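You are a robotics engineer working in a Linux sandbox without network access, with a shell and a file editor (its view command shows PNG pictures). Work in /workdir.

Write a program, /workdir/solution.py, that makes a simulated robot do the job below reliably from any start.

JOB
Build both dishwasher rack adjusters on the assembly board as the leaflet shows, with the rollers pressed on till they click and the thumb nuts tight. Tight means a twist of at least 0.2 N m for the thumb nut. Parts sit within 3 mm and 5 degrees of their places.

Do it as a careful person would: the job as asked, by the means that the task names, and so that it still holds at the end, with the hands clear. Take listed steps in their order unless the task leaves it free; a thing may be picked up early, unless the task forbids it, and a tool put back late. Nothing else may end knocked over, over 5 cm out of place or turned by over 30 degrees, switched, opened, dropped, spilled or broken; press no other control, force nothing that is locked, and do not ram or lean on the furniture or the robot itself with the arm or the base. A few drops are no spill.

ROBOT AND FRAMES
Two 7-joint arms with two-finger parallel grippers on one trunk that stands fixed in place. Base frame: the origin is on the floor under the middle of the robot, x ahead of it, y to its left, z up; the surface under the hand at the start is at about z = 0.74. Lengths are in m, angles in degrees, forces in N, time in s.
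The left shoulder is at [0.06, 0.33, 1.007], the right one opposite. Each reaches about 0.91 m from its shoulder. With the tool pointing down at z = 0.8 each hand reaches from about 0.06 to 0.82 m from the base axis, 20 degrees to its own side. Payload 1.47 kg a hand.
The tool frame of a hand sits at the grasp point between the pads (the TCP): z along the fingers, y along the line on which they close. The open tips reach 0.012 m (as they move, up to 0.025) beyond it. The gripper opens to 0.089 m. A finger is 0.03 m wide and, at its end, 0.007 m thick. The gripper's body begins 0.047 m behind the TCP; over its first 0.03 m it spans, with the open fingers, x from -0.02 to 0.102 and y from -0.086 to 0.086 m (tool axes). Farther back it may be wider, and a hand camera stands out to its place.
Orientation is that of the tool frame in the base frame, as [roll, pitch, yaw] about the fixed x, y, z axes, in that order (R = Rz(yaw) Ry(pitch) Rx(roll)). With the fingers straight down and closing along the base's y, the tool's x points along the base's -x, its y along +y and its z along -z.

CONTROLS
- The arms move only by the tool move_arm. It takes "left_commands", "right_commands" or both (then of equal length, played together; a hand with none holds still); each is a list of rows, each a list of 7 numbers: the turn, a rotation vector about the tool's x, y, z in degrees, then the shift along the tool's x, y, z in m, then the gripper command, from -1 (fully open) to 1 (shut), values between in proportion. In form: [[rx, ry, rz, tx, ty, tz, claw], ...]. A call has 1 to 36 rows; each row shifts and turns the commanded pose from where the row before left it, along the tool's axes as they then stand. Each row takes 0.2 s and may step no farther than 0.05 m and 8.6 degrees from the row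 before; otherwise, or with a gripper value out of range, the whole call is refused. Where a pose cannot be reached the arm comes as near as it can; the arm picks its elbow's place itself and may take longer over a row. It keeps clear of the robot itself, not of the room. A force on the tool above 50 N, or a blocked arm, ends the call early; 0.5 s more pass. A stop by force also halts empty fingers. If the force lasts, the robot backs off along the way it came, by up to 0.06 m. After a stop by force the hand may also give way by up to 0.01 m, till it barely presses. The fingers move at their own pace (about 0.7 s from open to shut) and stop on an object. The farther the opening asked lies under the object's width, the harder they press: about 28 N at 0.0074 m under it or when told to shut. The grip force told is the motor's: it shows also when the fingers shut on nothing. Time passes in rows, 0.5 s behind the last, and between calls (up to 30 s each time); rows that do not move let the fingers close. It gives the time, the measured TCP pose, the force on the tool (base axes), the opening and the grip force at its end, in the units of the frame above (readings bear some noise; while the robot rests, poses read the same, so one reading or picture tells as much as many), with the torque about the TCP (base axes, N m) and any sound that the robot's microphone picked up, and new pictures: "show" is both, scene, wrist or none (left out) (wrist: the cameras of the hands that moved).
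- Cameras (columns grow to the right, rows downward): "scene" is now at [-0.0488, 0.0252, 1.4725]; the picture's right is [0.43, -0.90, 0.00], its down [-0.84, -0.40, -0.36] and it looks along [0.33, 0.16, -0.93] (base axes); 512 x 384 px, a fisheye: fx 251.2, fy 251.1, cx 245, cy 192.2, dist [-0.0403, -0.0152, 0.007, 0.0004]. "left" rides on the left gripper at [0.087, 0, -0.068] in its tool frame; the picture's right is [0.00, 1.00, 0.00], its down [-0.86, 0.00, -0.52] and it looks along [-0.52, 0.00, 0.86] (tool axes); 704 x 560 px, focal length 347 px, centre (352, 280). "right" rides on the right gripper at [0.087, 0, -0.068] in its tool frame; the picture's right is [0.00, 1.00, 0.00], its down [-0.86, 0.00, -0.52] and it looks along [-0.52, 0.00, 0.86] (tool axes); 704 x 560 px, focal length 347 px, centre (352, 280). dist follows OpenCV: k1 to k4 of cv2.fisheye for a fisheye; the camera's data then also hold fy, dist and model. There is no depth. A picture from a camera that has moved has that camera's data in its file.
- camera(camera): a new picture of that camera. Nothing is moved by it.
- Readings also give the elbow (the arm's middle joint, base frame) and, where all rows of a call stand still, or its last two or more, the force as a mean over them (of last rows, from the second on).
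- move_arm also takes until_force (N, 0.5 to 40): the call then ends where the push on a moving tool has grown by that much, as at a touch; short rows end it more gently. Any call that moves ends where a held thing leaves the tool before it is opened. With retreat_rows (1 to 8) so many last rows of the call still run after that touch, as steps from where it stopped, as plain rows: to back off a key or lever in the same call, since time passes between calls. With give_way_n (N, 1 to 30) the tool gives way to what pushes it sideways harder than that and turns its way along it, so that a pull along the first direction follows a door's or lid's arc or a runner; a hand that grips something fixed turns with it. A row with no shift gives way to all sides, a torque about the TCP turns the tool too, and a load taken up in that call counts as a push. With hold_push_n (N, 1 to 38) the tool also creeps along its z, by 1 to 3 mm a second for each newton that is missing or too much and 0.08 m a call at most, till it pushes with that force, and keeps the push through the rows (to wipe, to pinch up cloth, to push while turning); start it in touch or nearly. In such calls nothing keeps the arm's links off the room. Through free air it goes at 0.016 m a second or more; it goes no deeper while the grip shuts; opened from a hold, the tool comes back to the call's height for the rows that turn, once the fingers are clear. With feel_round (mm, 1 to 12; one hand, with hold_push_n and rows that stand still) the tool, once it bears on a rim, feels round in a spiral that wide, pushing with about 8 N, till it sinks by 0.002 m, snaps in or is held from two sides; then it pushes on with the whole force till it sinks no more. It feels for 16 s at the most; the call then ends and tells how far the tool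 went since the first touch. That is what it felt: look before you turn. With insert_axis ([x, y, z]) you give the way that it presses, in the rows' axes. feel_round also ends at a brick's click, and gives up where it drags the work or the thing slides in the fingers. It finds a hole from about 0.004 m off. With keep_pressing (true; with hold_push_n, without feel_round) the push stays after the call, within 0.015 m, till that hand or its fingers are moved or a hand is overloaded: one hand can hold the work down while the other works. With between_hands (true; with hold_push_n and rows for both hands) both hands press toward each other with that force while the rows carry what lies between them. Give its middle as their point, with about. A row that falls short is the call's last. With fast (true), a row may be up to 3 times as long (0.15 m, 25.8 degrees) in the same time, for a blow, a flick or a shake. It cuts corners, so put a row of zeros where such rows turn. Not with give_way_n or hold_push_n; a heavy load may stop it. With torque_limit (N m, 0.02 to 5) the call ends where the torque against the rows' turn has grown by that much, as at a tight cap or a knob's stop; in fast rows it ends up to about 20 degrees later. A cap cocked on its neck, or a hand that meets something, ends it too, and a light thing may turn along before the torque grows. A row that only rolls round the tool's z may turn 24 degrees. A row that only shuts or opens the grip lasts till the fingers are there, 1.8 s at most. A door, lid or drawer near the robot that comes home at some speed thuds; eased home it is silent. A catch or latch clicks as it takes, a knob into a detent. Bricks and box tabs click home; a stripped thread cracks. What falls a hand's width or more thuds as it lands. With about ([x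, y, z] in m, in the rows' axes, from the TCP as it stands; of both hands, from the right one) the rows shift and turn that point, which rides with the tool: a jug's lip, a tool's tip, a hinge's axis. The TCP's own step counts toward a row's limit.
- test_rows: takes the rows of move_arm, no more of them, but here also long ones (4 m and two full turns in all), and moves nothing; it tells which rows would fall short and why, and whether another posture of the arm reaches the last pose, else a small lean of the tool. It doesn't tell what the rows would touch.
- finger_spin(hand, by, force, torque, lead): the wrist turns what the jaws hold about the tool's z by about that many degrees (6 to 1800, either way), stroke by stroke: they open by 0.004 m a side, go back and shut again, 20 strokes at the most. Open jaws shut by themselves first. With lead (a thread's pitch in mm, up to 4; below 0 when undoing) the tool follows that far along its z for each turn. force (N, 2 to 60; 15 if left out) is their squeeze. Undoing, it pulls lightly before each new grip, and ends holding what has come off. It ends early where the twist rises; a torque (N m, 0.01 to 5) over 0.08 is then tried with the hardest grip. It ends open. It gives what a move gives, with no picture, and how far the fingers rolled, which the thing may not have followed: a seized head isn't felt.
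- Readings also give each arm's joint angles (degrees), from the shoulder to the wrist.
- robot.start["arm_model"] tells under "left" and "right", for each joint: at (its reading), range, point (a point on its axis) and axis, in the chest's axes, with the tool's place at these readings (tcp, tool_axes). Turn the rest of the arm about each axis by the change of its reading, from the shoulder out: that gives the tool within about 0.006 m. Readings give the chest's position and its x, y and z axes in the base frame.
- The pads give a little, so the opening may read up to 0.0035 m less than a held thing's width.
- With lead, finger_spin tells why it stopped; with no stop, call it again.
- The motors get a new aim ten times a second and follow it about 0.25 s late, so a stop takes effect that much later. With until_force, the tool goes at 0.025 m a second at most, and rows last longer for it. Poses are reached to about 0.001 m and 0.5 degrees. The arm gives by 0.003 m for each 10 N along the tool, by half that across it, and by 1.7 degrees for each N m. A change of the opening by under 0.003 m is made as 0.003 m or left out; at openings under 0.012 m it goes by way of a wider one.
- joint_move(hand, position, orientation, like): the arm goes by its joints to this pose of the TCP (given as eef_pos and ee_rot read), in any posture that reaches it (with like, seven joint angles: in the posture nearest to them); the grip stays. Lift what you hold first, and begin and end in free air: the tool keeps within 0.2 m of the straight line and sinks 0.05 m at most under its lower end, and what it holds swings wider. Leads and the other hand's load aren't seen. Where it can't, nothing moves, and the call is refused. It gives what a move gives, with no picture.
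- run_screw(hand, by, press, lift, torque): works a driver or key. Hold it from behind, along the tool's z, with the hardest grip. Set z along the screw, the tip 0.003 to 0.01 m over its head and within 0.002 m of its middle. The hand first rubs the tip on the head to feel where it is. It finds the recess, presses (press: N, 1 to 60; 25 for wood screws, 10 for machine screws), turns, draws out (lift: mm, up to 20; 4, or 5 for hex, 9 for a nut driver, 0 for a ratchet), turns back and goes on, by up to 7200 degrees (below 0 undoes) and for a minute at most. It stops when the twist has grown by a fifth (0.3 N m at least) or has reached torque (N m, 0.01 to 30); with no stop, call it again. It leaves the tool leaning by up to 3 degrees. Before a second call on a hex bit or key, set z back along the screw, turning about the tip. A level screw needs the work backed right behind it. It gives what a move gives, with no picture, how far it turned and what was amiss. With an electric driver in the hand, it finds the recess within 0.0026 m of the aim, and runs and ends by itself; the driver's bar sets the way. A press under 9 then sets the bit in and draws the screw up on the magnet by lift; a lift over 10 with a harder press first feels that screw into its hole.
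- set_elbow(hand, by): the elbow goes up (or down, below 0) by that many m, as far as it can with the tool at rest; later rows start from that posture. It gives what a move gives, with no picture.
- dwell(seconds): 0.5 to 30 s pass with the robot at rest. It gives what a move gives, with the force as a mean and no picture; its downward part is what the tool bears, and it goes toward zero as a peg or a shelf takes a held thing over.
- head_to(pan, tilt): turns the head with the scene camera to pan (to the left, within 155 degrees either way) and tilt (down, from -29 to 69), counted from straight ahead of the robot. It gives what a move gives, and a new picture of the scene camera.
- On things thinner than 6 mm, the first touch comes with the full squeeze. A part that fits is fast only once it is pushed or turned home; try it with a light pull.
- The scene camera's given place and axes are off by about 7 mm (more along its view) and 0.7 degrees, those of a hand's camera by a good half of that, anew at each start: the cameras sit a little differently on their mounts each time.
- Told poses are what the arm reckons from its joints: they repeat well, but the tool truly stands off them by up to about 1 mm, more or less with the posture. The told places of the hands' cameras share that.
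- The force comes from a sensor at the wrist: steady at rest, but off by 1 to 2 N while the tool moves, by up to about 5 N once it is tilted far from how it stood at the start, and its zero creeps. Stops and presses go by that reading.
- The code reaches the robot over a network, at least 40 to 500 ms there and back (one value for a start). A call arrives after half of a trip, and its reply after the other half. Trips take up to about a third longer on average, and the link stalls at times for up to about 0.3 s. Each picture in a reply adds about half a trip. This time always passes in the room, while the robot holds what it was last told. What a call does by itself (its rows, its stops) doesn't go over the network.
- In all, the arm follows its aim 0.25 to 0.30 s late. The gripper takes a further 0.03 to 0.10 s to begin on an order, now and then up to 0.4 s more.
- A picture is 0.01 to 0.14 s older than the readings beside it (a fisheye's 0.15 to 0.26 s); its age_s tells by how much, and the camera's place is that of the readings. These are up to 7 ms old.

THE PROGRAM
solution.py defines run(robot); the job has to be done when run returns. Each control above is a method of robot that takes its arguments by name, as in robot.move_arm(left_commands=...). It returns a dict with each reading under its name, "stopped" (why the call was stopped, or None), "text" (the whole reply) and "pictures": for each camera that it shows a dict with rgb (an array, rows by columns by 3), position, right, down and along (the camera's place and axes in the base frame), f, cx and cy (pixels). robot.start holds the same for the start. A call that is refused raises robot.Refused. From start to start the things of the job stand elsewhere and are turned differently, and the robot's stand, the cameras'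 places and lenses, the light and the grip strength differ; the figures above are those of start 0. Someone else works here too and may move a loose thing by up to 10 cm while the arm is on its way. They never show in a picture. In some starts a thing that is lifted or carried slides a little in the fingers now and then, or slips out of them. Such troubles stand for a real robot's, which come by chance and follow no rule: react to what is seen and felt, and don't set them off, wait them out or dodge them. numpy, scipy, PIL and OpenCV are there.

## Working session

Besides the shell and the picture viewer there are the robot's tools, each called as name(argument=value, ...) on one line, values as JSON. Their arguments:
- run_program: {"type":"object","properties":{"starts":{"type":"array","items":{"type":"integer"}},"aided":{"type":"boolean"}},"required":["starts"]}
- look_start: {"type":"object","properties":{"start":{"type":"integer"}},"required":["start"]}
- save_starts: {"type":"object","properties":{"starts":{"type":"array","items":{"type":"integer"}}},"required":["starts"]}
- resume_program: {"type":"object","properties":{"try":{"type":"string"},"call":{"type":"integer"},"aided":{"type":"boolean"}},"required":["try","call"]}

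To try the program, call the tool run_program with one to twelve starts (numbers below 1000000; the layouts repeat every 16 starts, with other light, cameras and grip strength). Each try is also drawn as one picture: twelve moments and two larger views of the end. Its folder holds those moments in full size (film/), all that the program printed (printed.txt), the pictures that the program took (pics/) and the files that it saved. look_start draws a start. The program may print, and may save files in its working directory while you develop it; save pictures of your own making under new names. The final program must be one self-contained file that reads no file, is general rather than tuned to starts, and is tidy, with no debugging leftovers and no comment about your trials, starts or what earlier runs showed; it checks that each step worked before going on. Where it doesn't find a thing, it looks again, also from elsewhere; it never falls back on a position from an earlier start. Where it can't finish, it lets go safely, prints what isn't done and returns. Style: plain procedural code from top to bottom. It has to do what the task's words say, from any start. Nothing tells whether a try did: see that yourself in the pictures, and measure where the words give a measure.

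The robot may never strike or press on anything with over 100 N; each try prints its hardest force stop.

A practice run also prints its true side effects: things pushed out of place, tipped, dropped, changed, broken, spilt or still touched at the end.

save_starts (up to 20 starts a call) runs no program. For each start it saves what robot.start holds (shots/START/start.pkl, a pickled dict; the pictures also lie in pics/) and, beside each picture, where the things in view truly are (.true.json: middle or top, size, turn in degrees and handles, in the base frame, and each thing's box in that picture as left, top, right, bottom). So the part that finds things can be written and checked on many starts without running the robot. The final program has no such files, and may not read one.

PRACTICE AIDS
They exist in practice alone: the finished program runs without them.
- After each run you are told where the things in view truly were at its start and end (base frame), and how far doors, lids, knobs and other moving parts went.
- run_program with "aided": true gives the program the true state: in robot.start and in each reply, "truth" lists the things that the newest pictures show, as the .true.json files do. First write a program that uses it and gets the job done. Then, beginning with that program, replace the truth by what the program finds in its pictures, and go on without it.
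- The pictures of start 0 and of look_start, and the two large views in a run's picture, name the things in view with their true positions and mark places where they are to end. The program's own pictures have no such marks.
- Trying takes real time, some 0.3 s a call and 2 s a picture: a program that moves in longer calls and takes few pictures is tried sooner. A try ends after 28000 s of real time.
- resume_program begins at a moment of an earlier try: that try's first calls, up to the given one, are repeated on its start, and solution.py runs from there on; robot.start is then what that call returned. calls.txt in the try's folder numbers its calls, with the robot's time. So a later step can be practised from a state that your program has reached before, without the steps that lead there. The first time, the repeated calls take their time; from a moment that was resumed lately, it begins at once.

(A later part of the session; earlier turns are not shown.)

```bash
cd /workdir/dev; wc -l *.py; cat mk.sh; cat a_geom.py b_fit.py
```

```text
  192 a_geom.py
    6 all.py
  121 b_fit.py
   85 ba.py
   43 base.py
  163 c_move.py
   16 cam.py
  133 d_see.py
   32 dbg.py
  155 e_setup.py
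  153 f_grasp.py
   78 g_place.py
   47 h_run.py
   27 ortho.py
   11 show.py
   17 t1.py
   42 t2.py
   26 t3.py
   54 trace.py
   23 x1.py
   25 z_test.py
 1449 total
#!/bin/bash
# mk.sh [state.pkl [extra.py]]
cd /workdir/dev
cat a_geom.py b_fit.py c_move.py d_see.py e_setup.py f_grasp.py g_place.py h_run.py trace.py > ../solution.py
if [ -n "$1" ] && [ "$1" != "-" ]; then echo "_STATE = '$(base64 -w0 /workdir/runs/$1)'" >> ../solution.py; fi
if [ -n "$2" ]; then cat $2 >> ../solution.py; fi
python -m py_compile ../solution.py && rm -rf ../__pycache__
"""Builds two dishwasher rack adjusters on the assembly board, step by step as the leaflet shows."""
import itertools

import cv2
import numpy as np
from scipy.optimize import least_squares
from scipy.spatial import ConvexHull
from scipy.spatial.transform import Rotation

MM = 0.001
UP = np.array([0.0, 0.0, 1.0])


# ---------------------------------------------------------------- frames

def frame(position=(0, 0, 0), turn=(0, 0, 0)):
    """A 4 x 4 pose from a position and a rotation vector in degrees."""
    pose = np.eye(4)
    pose[:3, :3] = Rotation.from_rotvec(turn, degrees=True).as_matrix()
    pose[:3, 3] = position
    return pose


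def flat(x, y, z, yaw=0.0):
    return frame((x, y, z), (0, 0, yaw))


def inverse(pose):
    return np.linalg.inv(pose)


def carry(pose, points):
    return np.asarray(points, float) @ pose[:3, :3].T + pose[:3, 3]


def shifted(pose, shift):
    return frame(shift) @ pose


def raised(pose, height):
    return shifted(pose, UP * height)


def turned(pose, turn, centre):
    """The pose turned about a point by a rotation vector in base axes."""
    return frame(centre, turn) @ frame(-np.asarray(centre)) @ pose


def turn_of(pose):
    return Rotation.from_matrix(pose[:3, :3]).as_rotvec(degrees=True)


def wrap(angle):
    return (angle + 180.0) % 360.0 - 180.0


def yaw_of(pose):
    return np.degrees(np.arctan2(pose[1, 0] - pose[0, 1], pose[0, 0] + pose[1, 1]))


def lean_of(pose):
    return np.degrees(np.arccos(np.clip(pose[2, 2], -1, 1)))


def apart(a, b):
    """Level distance between two poses."""
    return np.linalg.norm(a[:2, 3] - b[:2, 3])


# ---------------------------------------------------------------- shapes of the things (mm)

def block(x0, x1, y0, y1, z0, z1):
    return {"corners": np.array(list(itertools.product((x0, x1), (y0, y1), (z0, z1)))) * MM, "block": True}


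def circle(x, y, z, radius, count):
    angle = np.arange(count) * 2 * np.pi / count
    out = np.stack([np.cos(angle), np.sin(angle), 0 * angle], 1)
    return (np.array([x, y, z]) + radius * out) * MM, np.cross(UP, out)


def drum(x, y, z0, z1, r0, r1=None):
    r1 = r0 if r1 is None else r1
    corners = np.vstack([circle(x, y, z0, r0, 16)[0], circle(x, y, z1, r1, 16)[0]])
    return {"corners": corners, "drum": (x, y, z0, z1, r0, r1)}


def stroke(a, b, spacing):
    """Points along a straight edge, with its direction."""
    length = np.linalg.norm(b - a)
    count = max(1, int(length / spacing))
    share = (np.arange(count) + 0.5) / count
    return a + np.outer(share, b - a), np.tile((b - a) / length, (count, 1))


def depth_outside(shape, points):
    """How far each point lies outside the shape (below 0: inside), in the shape's frame."""
    planes = shape["planes"]
    return np.maximum.reduceat(points @ planes[:, :3].T + planes[:, 3], shape["first"], axis=1).min(1)


def build(solids, holes=(), lines=(), spacing=1.5):
    """A shape: convex solids, the edges that show on them, and lines printed on it."""
    planes = [np.unique(ConvexHull(s["corners"]).equations.round(7), axis=0) for s in solids]
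    shape = {"solids": solids, "planes": np.vstack(planes),
             "first": np.cumsum([0] + [len(p) for p in planes[:-1]]),
             "corners": np.vstack([s["corners"] for s in solids])}
    edges = [(np.zeros((0, 3)), np.zeros((0, 3)))]

    def add_edge(points, along, one, other):
        side = 0.15 * MM * (one - other)
        keep = (depth_outside(shape, points + side) > 0) == (depth_outside(shape, points - side) > 0)
        edges.append((points[keep], along[keep]))

    for solid in solids:
        corners = solid["corners"]
        if "block" in solid:
            for a, b in itertools.combinations(corners, 2):
                if np.sum(a != b) == 1:
                    outward = np.diag(np.sign(a - corners.mean(0)))[a == b]
                    add_edge(*stroke(a, b, spacing * MM), *outward)
        elif "drum" in solid:
            x, y, z0, z1, r0, r1 = solid["drum"]
            for z, radius, end in ((z0, r0, -UP), (z1, r1, UP)):
                points, along = circle(x, y, z, radius, max(12, int(6.3 * radius / spacing)))
                add_edge(points, along, np.cross(along, UP), end)
    edges += [circle(*hole, max(16, int(6.3 * hole[3] / spacing))) for hole in holes]
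    printed = [stroke(np.array(a) * MM, np.array(b) * MM, spacing * MM) for a, b in lines]
    shape["points"] = np.vstack([points for points, _ in edges + printed])
    shape["along"] = np.vstack([along for _, along in edges + printed])
    shape["printed"] = np.arange(len(shape["points"])) >= sum(len(points) for points, _ in edges)
    shape["height"] = shape["corners"][:, 2].max()
    shape["radius"] = np.linalg.norm(shape["corners"][:, :2], axis=1).max()
    return shape


def pin(x, y, z0, z1, radius, chamfer, tip):
    return [drum(x, y, z0, z1 - chamfer, radius), drum(x, y, z1 - chamfer, z1, radius, tip)]


STATIONS = {"left": 78, "right": -78}
AXLES = ((51, 50), (51, -50))
STUDS = ((24.85, -14), (-60.2, -14))
PAWL_PIN = (8.35, -11)
SPRING_POST = (-36.1, -13)
OUTLINE = ((71, 72), (71, -72), (31, -72), (31, -30), (-71, -30), (-71, 30), (31, 30), (31, 72))

SHAPES = {
    "board": build(
        [block(-85.5, 84.5, -160, 160, -20, 0)]
        + [s for middle in STATIONS.values() for y in (-22, 22) for s in pin(53, middle + y, 0, 10, 4, 3, 2)],
        lines=[((a[0], a[1] + middle, 0), (b[0], b[1] + middle, 0)) for middle in STATIONS.values()
               for a, b in zip(OUTLINE, OUTLINE[1:] + OUTLINE[:1])], spacing=3),
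    "tray": build([block(-160, 160, -120, -116.5, 0, 10), block(-160, 160, 116.5, 120, 0, 10),
                   block(-160, -156.5, -120, 120, 0, 10), block(156.5, 160, -120, 120, 0, 10)], spacing=5),
    "tray outline": build([block(-160, 160, -120, 120, 9.5, 10)], spacing=5),
    "carrier": build(
        [block(33, 69, -70, 70, 0, 5), block(-69, 33, -28, 28, 0, 5), block(-53.6, 29.6, 22.6, 25.8, 5, 11),
         block(-53.6, -50.6, 4.4, 22.6, 5, 11), block(26.6, 29.6, 4.4, 22.6, 5, 11),
         block(-50.6, -42, 4.4, 7.4, 5, 11), block(18, 26.6, 4.4, 7.4, 5, 11), block(-15.5, -5.5, -20, -17, 5, 11),
         drum(-62.1, 22, 5, 20, 3), drum(34, 20, 5, 20, 3)]
        + pin(*PAWL_PIN, 5, 19, 3, 1, 2) + pin(*SPRING_POST, 5, 23, 3, 0.8, 2.2)
        + [s for at in AXLES for s in [drum(*at, 5, 6, 7)] + pin(*at, 6, 18.2, 3.9, 1.2, 2.7)]
        + [s for at in STUDS for s in [drum(*at, 5, 20, 5.5)] + pin(*at, 20, 36.2, 3, 1, 2)],
        holes=[(53, 22, 5, 4.5), (53, -22, 5, 4.5)], spacing=2),
    "roller": build([drum(0, 0, 1.2, 8, 15.2, 12.3), drum(0, 0, 8, 15.6, 12.3, 15.1)], spacing=1),
    "slider": build([block(-38, 38, -7, 7, 0, 14)]
                    + [block(x - 3, x + 3, -11.5, -7, 0, 14) for x in (-21, -7, 7, 21)]),
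    "pawl": build([drum(0, 0, 0, 14, 7), block(-22.7, -3, -4, 4, 0, 14),
                   block(-22.2, -17.5, 4, 17.3, 0, 14)], holes=[(0, 0, 14, 3.5)], spacing=1),
    "spring": build([drum(0, 0, 0.5, 11, 5.8)], holes=[(0, 0, 11, 4.4)], spacing=0.7),
    "button": build([drum(0, 0, 0, 2.5, 10), drum(0, 0, 2.5, 16.6, 7.8, 7.1)], spacing=1),
    "cover": build([block(-53, 53, -28, 28, 0, 4), block(-31.4, 31.4, 9.2, 20.8, 4, 16)],
                   holes=[(41, -14, 4, 3.8), (-44.2, -14, 4, 3.8), (-20.2, -13, 4, 8.8)]),
    "nut": build([drum(0, 0, 0, 3, 8), drum(0, 0, 3, 15, 5.8), drum(0, 0, 15, 24, 12.9)],
                 holes=[(0, 0, 24, 3.2)], spacing=1),
}


def tip_depth(opening):
    """How far the finger tips reach beyond the TCP: the fingers swing on links."""
    return np.sqrt(0.055 ** 2 - (opening / 2 - 0.0089) ** 2) - 0.030


def fingers(opening):
    """The two fingers and their links as a shape in the tool's frame."""
    half, tip = opening / 2 / MM, tip_depth(opening) / MM
    sections = (((15.5, half, half + 7.5, tip), (15.5, half, half + 13, tip - 42)),
                ((17, half + 5, half + 20, tip - 37), (19, half, half + 28, tip - 48), (20, 0, 66, -60)))
    return build([{"corners": np.array([(sx * x, side * y, z) for x, y0, y1, z in cuts
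                                        for y in (y0, y1) for sx in (-1, 1)]) * MM}
                  for cuts in sections for side in (-1, 1)])


# ---------------------------------------------------------------- fitting shapes to pictures

def project(view, points):
    local = (points - view["camera"][:3, 3]) @ view["camera"][:3, :3]
    return local[..., :2] / np.maximum(local[..., 2:], 0.01) * view["f"] + view["centre"]


def on_level(view, pixels, z):
    """Where the rays through these pixels meet the level z."""
    slope = (np.asarray(pixels, float) - view["centre"]) / view["f"]
    rays = np.concatenate([slope, np.ones_like(slope[..., :1])], -1) @ view["camera"][:3, :3].T
    eye = view["camera"][:3, 3]
    return eye + rays * ((z - eye[2]) / np.minimum(rays[..., 2:], -0.05))


def sample(image, pixels):
    pixels = pixels.astype(np.float32)
    return cv2.remap(image, pixels[..., 0], pixels[..., 1], cv2.INTER_LINEAR, borderMode=cv2.BORDER_REPLICATE)


def hidden(shape, pose, points, eye, slack):
    """Which points the shape hides from the eye, with its faces moved outward by slack."""
    back = inverse(pose)
    planes = shape["planes"]
    at_point = carry(back, points) @ planes[:, :3].T + planes[:, 3] - slack
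    slope = carry(back, eye) @ planes[:, :3].T + planes[:, 3] - slack - at_point
    crossing = -at_point / np.where(np.abs(slope) < 1e-12, 1e-12, slope)
    enter = np.maximum.reduceat(np.where(slope <= -1e-12, crossing, 0.0), shape["first"], axis=1)
    leave = np.minimum.reduceat(np.where(slope > -1e-12, crossing, 1.0), shape["first"], axis=1)
    return (np.maximum(enter, 0) < np.minimum(leave, 1)).any(1)


def visible_edges(view, shape, pose, others, margin=6):
    """The edge points that show in the picture: their places on the shape, pixels, normals and kind."""
    eye = view["camera"][:3, 3]
    local_eye = carry(inverse(pose), eye)
    edges = [(shape["points"], shape["along"])]
    for solid in shape["solids"]:
        if "drum" in solid and solid["drum"][3] - solid["drum"][2] >= 2.5:
            x, y, z0, z1, r0, r1 = np.array(solid["drum"]) * MM
            toward = local_eye[:2] - (x, y)
            radius_at_eye = r0 + (r1 - r0) * (local_eye[2] - z0) / (z1 - z0)
            if abs(radius_at_eye) < 0.8 * np.linalg.norm(toward):
                for side in (-1, 1):
                    angle = np.arctan2(toward[1], toward[0]) + side * np.arccos(radius_at_eye / np.linalg.norm(toward))
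                    out = np.array([np.cos(angle), np.sin(angle), 0])
                    edges.append(stroke((x, y, z0) + r0 * out, (x, y, z1) + r1 * out, 1.2 * MM))
    points = np.vstack([p for p, _ in edges])
    along = np.vstack([a for _, a in edges])
    printed = np.pad(shape["printed"], (0, len(points) - len(shape["printed"])))
    world = carry(pose, points)
    pixels = project(view, world)
    step = project(view, carry(pose, points + along * 0.2 * MM)) - pixels
    normals = step[:, ::-1] * (1, -1) / (np.linalg.norm(step, axis=1, keepdims=True) + 1e-9)
    keep = np.flatnonzero(((pixels > margin) & (pixels < 2 * view["centre"] - margin)).all(1))
    blockers = [(shape, pose, -0.12 * MM), (view["fingers"], view["tool"], 0.3 * MM)]
    for blocker, place, slack in blockers + [(s, p, 0.3 * MM) for s, p in others]:
        if len(keep):
            keep = keep[~hidden(blocker, place, world[keep], eye, slack)]
    return points[keep], pixels[keep], normals[keep], printed[keep]


def edge_strength(view, pixels, normals, printed, reach):
    """Offsets along the normals, and how strongly an edge (or a dark printed line) shows at each."""
    offsets = np.arange(-np.ceil(reach) - 2, np.ceil(reach) + 2.1, 0.5)
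    spots = pixels[:, None] + offsets[None, :, None] * normals[:, None]
    sideways = (normals[:, ::-1] * (1, -1))[:, None]
    colours = sum(sample(view["smooth"], spots + k * sideways) for k in (-1, 0, 1)) / 3
    step = np.linalg.norm(colours[:, 5:-3] - colours[:, 3:-5], axis=2)
    grey = colours.sum(2)
    line = np.maximum(grey[:, 8:] + grey[:, :-8] - 2 * grey[:, 4:-4], 0) / 4
    return offsets[4:-4], np.where(printed[:, None], line, step)


def match_edges(view, shape, pose, others, reach):
    """Pairs each visible edge point with the nearest clear edge in the picture."""
    points, pixels, normals, printed = visible_edges(view, shape, pose, others)
    if len(points) == 0:
        return points, pixels, normals, np.zeros(0)
    offsets, strength = edge_strength(view, pixels, normals, printed, reach + 1)
    inner = strength[:, 1:-1]
    peaks = np.where((inner >= strength[:, :-2]) & (inner > strength[:, 2:]), inner, 0)
    best = np.argmax(np.sqrt(peaks) * np.exp(-0.7 * (offsets[1:-1] / reach) ** 2), axis=1) + 1
    rows = np.arange(len(points))
    before, top, after = (strength[rows, best + k] for k in (-1, 0, 1))
    fraction = np.clip((after - before) / np.maximum(2 * (2 * top - before - after), 1e-6), -0.5, 0.5)
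    found = pixels + normals * (offsets[best] + 0.5 * fraction)[:, None]
    return points, found, normals, np.clip((peaks[rows, best - 1] - 3) / 15, 0, 1)


def fit(view, shape, pose, spread, others=(), reach=5.0, axes=np.eye(4), pivot=None):
    """Moves the shape onto its edges in the picture.

    spread tells how far it may be off: three shifts (mm) and three turns (degrees) in the given axes.
    Returns the pose and the share of its visible edges that the picture bears out.
    """
    base = frame(pose[:3, 3] if pivot is None else pivot)
    base[:3, :3] = axes[:3, :3]
    local, scale = inverse(base) @ pose, np.array(spread, float) * ([MM] * 3 + [1] * 3)

    def placed(change):
        return base @ frame(*np.split(change * scale, 2)) @ local

    change, support = np.zeros(6), 0.0
    for width in np.geomspace(reach, 1.5, 5):
        points, found, normals, weight = match_edges(view, shape, placed(change), others, width)
        if len(points) < 12:
            return pose, 0.0

        def misfit(change):
            return ((project(view, carry(placed(change), points)) - found) * normals).sum(1)

        for narrowing in (1.0, 0.6, 0.35):
            error = misfit(change)
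            slopes = np.stack([misfit(change + step) - error for step in np.eye(6) * 0.01], 1) / 0.01
            trust = 0.5 * weight / (1 + (error / (width * narrowing)) ** 2) ** 2
            change -= np.linalg.solve(slopes.T * trust @ slopes + np.eye(6), slopes.T * trust @ error + change)
        support = np.mean((np.abs(misfit(change)) < 1.0) & (weight > 0.15))
    return placed(change), support
```

```bash
cd /workdir/dev; cat c_move.py d_see.py
```

```text
# ---------------------------------------------------------------- moving the arms

HANDS = ("left", "right")
SIDE = {"left": 1, "right": -1}
OPEN = 0.0887
REACH = 0.634
REST_JOINTS = [-55, 40, 60, 105, -50, 55, 40]
ARMS = {}
WORLD = {}


def tool_pose(position, yaw=0.0, tilt=0.0):
    """Fingers down and the camera on the far side; tilt leans the fingers away from the robot."""
    return frame(position, (0, 0, yaw)) @ frame(turn=(0, -tilt, 0)) @ frame(turn=(180, 0, 0))


def spare_reach(hand, pose):
    """How much farther the arm could stretch at this tool pose."""
    axis = pose[:3, 2]
    arm = pose[:3, 3] - 0.247 * axis - (0.06, 0.33 * SIDE[hand], 1.007)
    along = arm @ axis
    return REACH - np.hypot(along, np.linalg.norm(arm - along * axis) - 0.076)


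def within_reach(hand, pose):
    """The pose, drawn toward the shoulder as far as the arm needs."""
    while spare_reach(hand, pose) < 0.005:
        inward = np.array([0.06, 0.33 * SIDE[hand], pose[2, 3]]) - pose[:3, 3]
        pose = shifted(pose, 0.004 * inward / np.linalg.norm(inward))
    return pose


def take_readings(reply):
    for hand, arm in ARMS.items():
        arm["pose"] = frame(reply[hand + "_eef_pos"])
        arm["pose"][:3, :3] = Rotation.from_euler("xyz", reply[hand + "_ee_rot"], degrees=True).as_matrix()
        arm["force"] = np.array(reply.get(hand + "_mean force", reply[hand + "_ft_force"]))
        arm["moment"] = np.array(reply[hand + "_moment"])
        arm["opening"] = reply[hand + "_grip_width"]
        arm["grip"] = reply[hand + "_grasp_force"]
        arm["joints"] = reply[hand + "_joint angles"]
    return reply


def between(start, end, step, turn):
    """Evenly spaced poses from start to end, the end included."""
    shift, rotation = end[:3, 3] - start[:3, 3], turn_of(end @ inverse(start))
    count = max(1, int(np.ceil(max(np.linalg.norm(shift) / step, np.linalg.norm(rotation) / turn))))
    return [shifted(turned(start, rotation * k / count, start[:3, 3]), shift * k / count)
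            for k in range(1, count + 1)]


def move(robot, hand, goals, opening=None, step=0.04, turn=8.0, still=0, **options):
    """Leads the tool through the poses; returns the last reply, which tells why it stopped early."""
    arm = ARMS[hand]
    if opening is not None:
        arm["claw"] = float(np.clip(1 - 2 * opening / OPEN, -1, 1))
    path = [arm["aim"]]
    for goal in goals:
        path += between(path[-1], goal, step, turn)
    path += [path[-1]] * still
    for first in range(1, len(path), 36):
        rows, aim = [], arm["aim"]
        for pose in path[first:first + 36]:
            change = inverse(aim) @ pose
            rotation, shift = turn_of(change).round(1), change[:3, 3].round(4)
            rows.append([*rotation.tolist(), *shift.tolist(), arm["claw"]])
            aim = aim @ frame(shift, rotation)
        reply = take_readings(robot.move_arm(**{hand + "_commands": rows}, **options))
        error = inverse(aim) @ arm["pose"]
        astray = np.linalg.norm(error[:3, 3]) > 0.004 or np.linalg.norm(turn_of(error)) > 1.5
        arm["aim"] = arm["pose"] if reply["stopped"] or (astray and np.linalg.norm(arm["force"]) < 4) else aim
        if reply["stopped"]:
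            break
    return reply


def rest(robot, hand, rows=1):
    return move(robot, hand, [], still=rows)


def set_opening(robot, hand, opening):
    return move(robot, hand, [], opening=opening, still=1)


def circles(pose, radii):
    """Poses a quarter turn apart on level circles round a pose."""
    return [shifted(pose, carry(flat(0, 0, 0, 90 * k + 20), (radius, 0, 0))) for k, radius in enumerate(radii)]


def steer(robot, hand, goal, tolerance=0.3 * MM, tries=3):
    """Brings the tool to the goal by its readings; a dying wiggle frees the joints, which stick on short ways."""
    arm = ARMS[hand]
    for _ in range(tries):
        shift, rotation = goal[:3, 3] - arm["pose"][:3, 3], turn_of(goal @ inverse(arm["pose"]))
        if arm.get("wiggled") is not arm["pose"]:
            shift, rotation = goal[:3, 3] - arm["aim"][:3, 3] + arm["offset"], turn_of(goal @ inverse(arm["aim"]))
        aim = shifted(turned(arm["aim"], rotation, arm["aim"][:3, 3]), shift)
        move(robot, hand, circles(aim, np.linspace(1.8, 0.4, 8) * MM) + [aim], step=0.02, still=1)
        arm["wiggled"], arm["offset"] = arm["pose"], arm["aim"][:3, 3] - arm["pose"][:3, 3]
        trace("  steer", (goal[:3, 3] - arm["pose"][:3, 3]) / MM, turn_of(goal @ inverse(arm["pose"])), arm["offset"] / MM)
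        if apart(goal, arm["pose"]) < tolerance and abs(goal[2, 3] - arm["pose"][2, 3]) < 0.6 * MM:
            break


def travel(robot, hand, goal, height, opening=None):
    """Goes up to the height, across, and down to the goal."""
    here = ARMS[hand]["aim"]
    ends = [within_reach(hand, raised(pose, max(0.0, height - pose[2, 3]))) for pose in (here, goal)]
    if opening is not None:
        if ends[0][2, 3] > here[2, 3] + 0.002:
            move(robot, hand, ends[:1])
    return move(robot, hand, ends + [goal], opening=opening, still=3)


def rest_pose(hand):
    return tool_pose((0.58, 0.30 * SIDE[hand], 0.93), 0, 10)


def take_posture(robot, hand):
    """Brings the arm to its rest pose with the elbow out and every joint well inside its range."""
    arm = ARMS[hand]
    goal = rest_pose(hand)
    for _ in range(3):
        try:
            angles = Rotation.from_matrix(goal[:3, :3]).as_euler("xyz", degrees=True)
            take_readings(robot.joint_move(hand=hand, position=goal[:3, 3].tolist(), orientation=angles.tolist(),
                                           like=REST_JOINTS))
            arm["aim"] = arm["pose"]
            if apart(arm["pose"], goal) < 0.01:
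                return
        except robot.Refused as refusal:
            print("joint move refused:", refusal)
        halfway = (goal[:3, 3] - arm["aim"][:3, 3]) * (0.7, 0.7, 0) + 0.03 * UP
        move(robot, hand, [turned(shifted(arm["aim"], halfway), (0, 0, -20), arm["aim"][:3, 3] + halfway)])
    raise RuntimeError("the %s arm can't take its working posture" % hand)


def told_camera(picture):
    pose = frame(picture["position"])
    pose[:3, :3] = Rotation.from_matrix(np.stack([picture[k] for k in ("right", "down", "along")], 1)).as_matrix()
    return pose


def look(robot, hand):
    """A picture of the hand's camera with its corrected place."""
    arm = ARMS[hand]
    picture = robot.camera(camera=hand)["pictures"][hand]
    told = told_camera(picture)
    smooth = cv2.GaussianBlur(picture["rgb"].astype(np.float32), (0, 0), 0.7)
    return {"rgb": picture["rgb"], "smooth": smooth, "hsv": cv2.cvtColor(smooth / 255, cv2.COLOR_RGB2HSV),
            "f": picture["f"], "centre": np.array([picture["cx"], picture["cy"]]), "hand": hand,
            "told": told, "camera": told @ arm["correction"], "tool": told @ inverse(arm["mount"]),
            "fingers": fingers(arm["opening"])}


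def viewpoint(hand, target, distance, yaw=0.0, tilt=20.0):
    """A reachable tool pose from which the camera sees the target clear of the fingers."""
    pose = tool_pose((0, 0, 0), yaw, tilt)
    camera = pose @ ARMS[hand]["mount"]
    return within_reach(hand, shifted(pose, np.asarray(target) - carry(camera, (0, -0.15 * distance, distance))))


# ---------------------------------------------------------------- finding things in pictures

# Ranges of hue (degrees), saturation and value; each further range widens the search.
COLOURS = {
    "board": [(28, 60, 0.15, 0.68, 0.55, 1)],
    "tray": [(75, 198, 0.15, 1, 0, 1)],
    "carrier": [(0, 360, 0, 0.15, 0.2, 1), (195, 420, 0, 0.28, 0.15, 1)],
    "cover": [(203, 240, 0.3, 1, 0.2, 1)],
    "slider": [(44, 68, 0.62, 1, 0.3, 1), (52, 68, 0.4, 1, 0.8, 1)],
    "pawl": [(340, 371, 0.45, 1, 0.2, 1)],
    "roller": [(0, 360, 0, 0.12, 0.75, 1), (0, 360, 0, 0.2, 0.55, 1)],
    "nut": [(12, 42, 0.72, 1, 0.4, 1), (14, 36, 0.55, 1, 0.9, 1), (14, 44, 0.33, 1, 0.85, 1)],
    "button": [(0, 360, 0, 1, 0, 0.14), (0, 360, 0, 0.3, 0, 0.33)],
    "spring": [(0, 360, 0, 0.12, 0.15, 1), (0, 360, 0, 0.24, 0.15, 1)],
}
KINDS = ("carrier", "cover", "slider", "pawl", "roller", "nut", "button", "spring")
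ROUND = ("roller", "nut", "button", "spring")
DIRECTIONS = 12
BORDER = 200


def colour_mask(view, ranges):
    """Which pixels have a colour within these ranges."""
    hue, saturation, value = np.moveaxis(view["hsv"], 2, 0)
    mask = np.zeros(hue.shape, bool)
    for h0, h1, s0, s1, v0, v1 in ranges:
        mask |= ((hue - h0) % 360 <= h1 - h0) & (saturation >= s0) & (saturation <= s1) & (value >= v0) & (value <= v1)
    square = np.ones((3, 3), np.uint8)
    mask = cv2.morphologyEx(mask.astype(np.uint8), cv2.MORPH_CLOSE, square, iterations=2)
    return cv2.morphologyEx(mask, cv2.MORPH_OPEN, square)


def silhouette(view, things):
    """The pixels that these (shape, pose) pairs cover."""
    mask = np.zeros(view["rgb"].shape[:2], np.uint8)
    for shape, pose in things:
        for solid in shape["solids"]:
            pixels = np.clip(project(view, carry(pose, solid["corners"])), -3000, 3000)
            cv2.fillConvexPoly(mask, cv2.convexHull(np.round(pixels * 8).astype(np.int32)), 1, shift=3)
    return mask


def finger_mask(view, margin):
    return cv2.dilate(silhouette(view, [(view["fingers"], view["tool"])]), np.ones((2 * margin + 1,) * 2, np.uint8))


def edge_maps(view, cell):
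    """For each direction, how clearly an edge faces that way in each cell; middling where nothing can be seen."""
    known = view.setdefault("edges", {})
    if not known:
        gx, gy = (cv2.Sobel(view["smooth"], -1, *order, scale=1 / 8) for order in ((1, 0), (0, 1)))
        xx, xy, yy = (np.einsum("ijk,ijk->ij", *pair) for pair in ((gx, gx), (gx, gy), (gy, gy)))
        angles = np.arange(DIRECTIONS, dtype=np.float32) * np.float32(np.pi / DIRECTIONS)
        strength = np.stack([np.sqrt(np.abs(c * c * xx + 2 * c * s * xy + s * s * yy))
                             for c, s in zip(np.cos(angles), np.sin(angles))])
        maps = np.clip((strength - 3) / 15, 0, 1) * (strength > 0.95 * strength.max(0))
        maps[:, finger_mask(view, 3) > 0] = 0.4
        known[1] = np.pad(maps, ((0, 0), (BORDER, BORDER), (BORDER, BORDER)), constant_values=0.4)
    if cell not in known:
        known[cell] = [cv2.dilate(m, np.ones((2 * cell - 1,) * 2, np.uint8))[::cell, ::cell].copy() for m in known[1]]
    return known[cell]


def slide_over(view, shape, poses, point, span):
    """Slides the shape's edges over the picture, up to span from the point: (score, pose) for each of the poses."""
    pixels_per_metre = view["f"] / np.linalg.norm(point - view["camera"][:3, 3])
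    cell = int(np.clip(shape["radius"] * pixels_per_metre / 25, 1, 5))
    reach = int(min(span * pixels_per_metre, 90) / cell) + 1
    maps = edge_maps(view, cell)
    open_view = dict(view, tool=raised(view["tool"], 10.0))
    results = []
    for pose in poses:
        _, pixels, normals, _ = visible_edges(open_view, shape, pose, (), margin=-90)
        facing = np.round(np.arctan2(normals[:, 1], normals[:, 0]) / np.pi * DIRECTIONS).astype(int) % DIRECTIONS
        corners = np.round((pixels + BORDER) / cell).astype(int) - reach
        total = np.zeros((2 * reach + 1,) * 2, np.float32)
        for direction, (column, row) in zip(facing, corners):
            total += maps[direction][row:row + 2 * reach + 1, column:column + 2 * reach + 1]
        _, score, _, at = cv2.minMaxLoc(cv2.blur(total, (2, 2)))
        moved = on_level(view, project(view, point) + (np.array(at) - 0.5 - reach) * cell, point[2])
        results.append((score / max(len(pixels), 1), shifted(pose, moved - point)))
    return sorted(results, key=lambda result: -result[0]), cell


def shown_share(view, shape, pose, others=()):
    """How much of the shape's outline is in the picture and not behind something."""
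    whole = visible_edges(dict(view, tool=raised(view["tool"], 10.0)), shape, pose, (), margin=-1000)[0]
    return len(visible_edges(view, shape, pose, others)[0]) / max(len(whole), 1)


def blobs(view, kind, others):
    """Patches of the kind's colour, those of the surest colour first."""
    free = (1 - finger_mask(view, 4)) * (1 - silhouette(view, others))
    for count in range(len(COLOURS[kind])):
        labels = cv2.connectedComponents(colour_mask(view, COLOURS[kind][:count + 1]) * free)[1]
        for label in np.flatnonzero(np.bincount(labels.ravel())[1:] > 40) + 1:
            yield labels == label


def spot(view, kind, level, others=(), rests=(np.eye(4),)):
    """The things of this kind in the picture; level gives the height of the ground at a point, or None."""
    shape = SHAPES[kind]
    middle = shape["corners"].mean(0)
    found = []
    for blob in blobs(view, kind, others):
        for _ in range(2):
            blob &= silhouette(view, [(shape, pose) for pose in found]) == 0
            if blob.sum() < 40:
                break
            pixel = np.argwhere(blob).mean(0)[::-1]
            z = level(on_level(view, pixel, WORLD["desk"] + 0.015))
            if z is None:
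                break
            point = on_level(view, pixel, z + middle[2])
            poses = [flat(0, 0, z, yaw) @ rest for rest in rests
                     for yaw in ((0,) if kind in ROUND and abs(rest[2, 2]) > 0.99 else range(0, 360, 6))]
            poses = [shifted(pose, (point - carry(pose, middle)) * (1, 1, 0)) for pose in poses]
            area = max(silhouette(view, [(shape, poses[0])]).sum(), 1)
            if not 0.12 < blob.sum() / area < 3:
                break
            guesses, cell = slide_over(view, shape, poses, point, min(1.2 * shape["radius"], 0.03))
            spread = (4, 4, 0.3, 0.05, 0.05, 0.01 if len(poses) == 1 else 4)
            fits = [fit(view, shape, pose, spread, others, reach=2 + 1.5 * cell)
                    for score, pose in guesses[:3] if score > max(0.42, 0.8 * guesses[0][0])]
            pose, support = max(fits, key=lambda result: result[1], default=(poses[0], 0.0))
            if (support < 0.6 or shown_share(view, shape, pose, others) < 0.6
                    or np.sum(blob * silhouette(view, [(shape, pose)])) < 0.12 * area
                    or any(apart(pose, other) < shape["radius"] for other in found)):
                break
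            found.append(pose)
    return found
```

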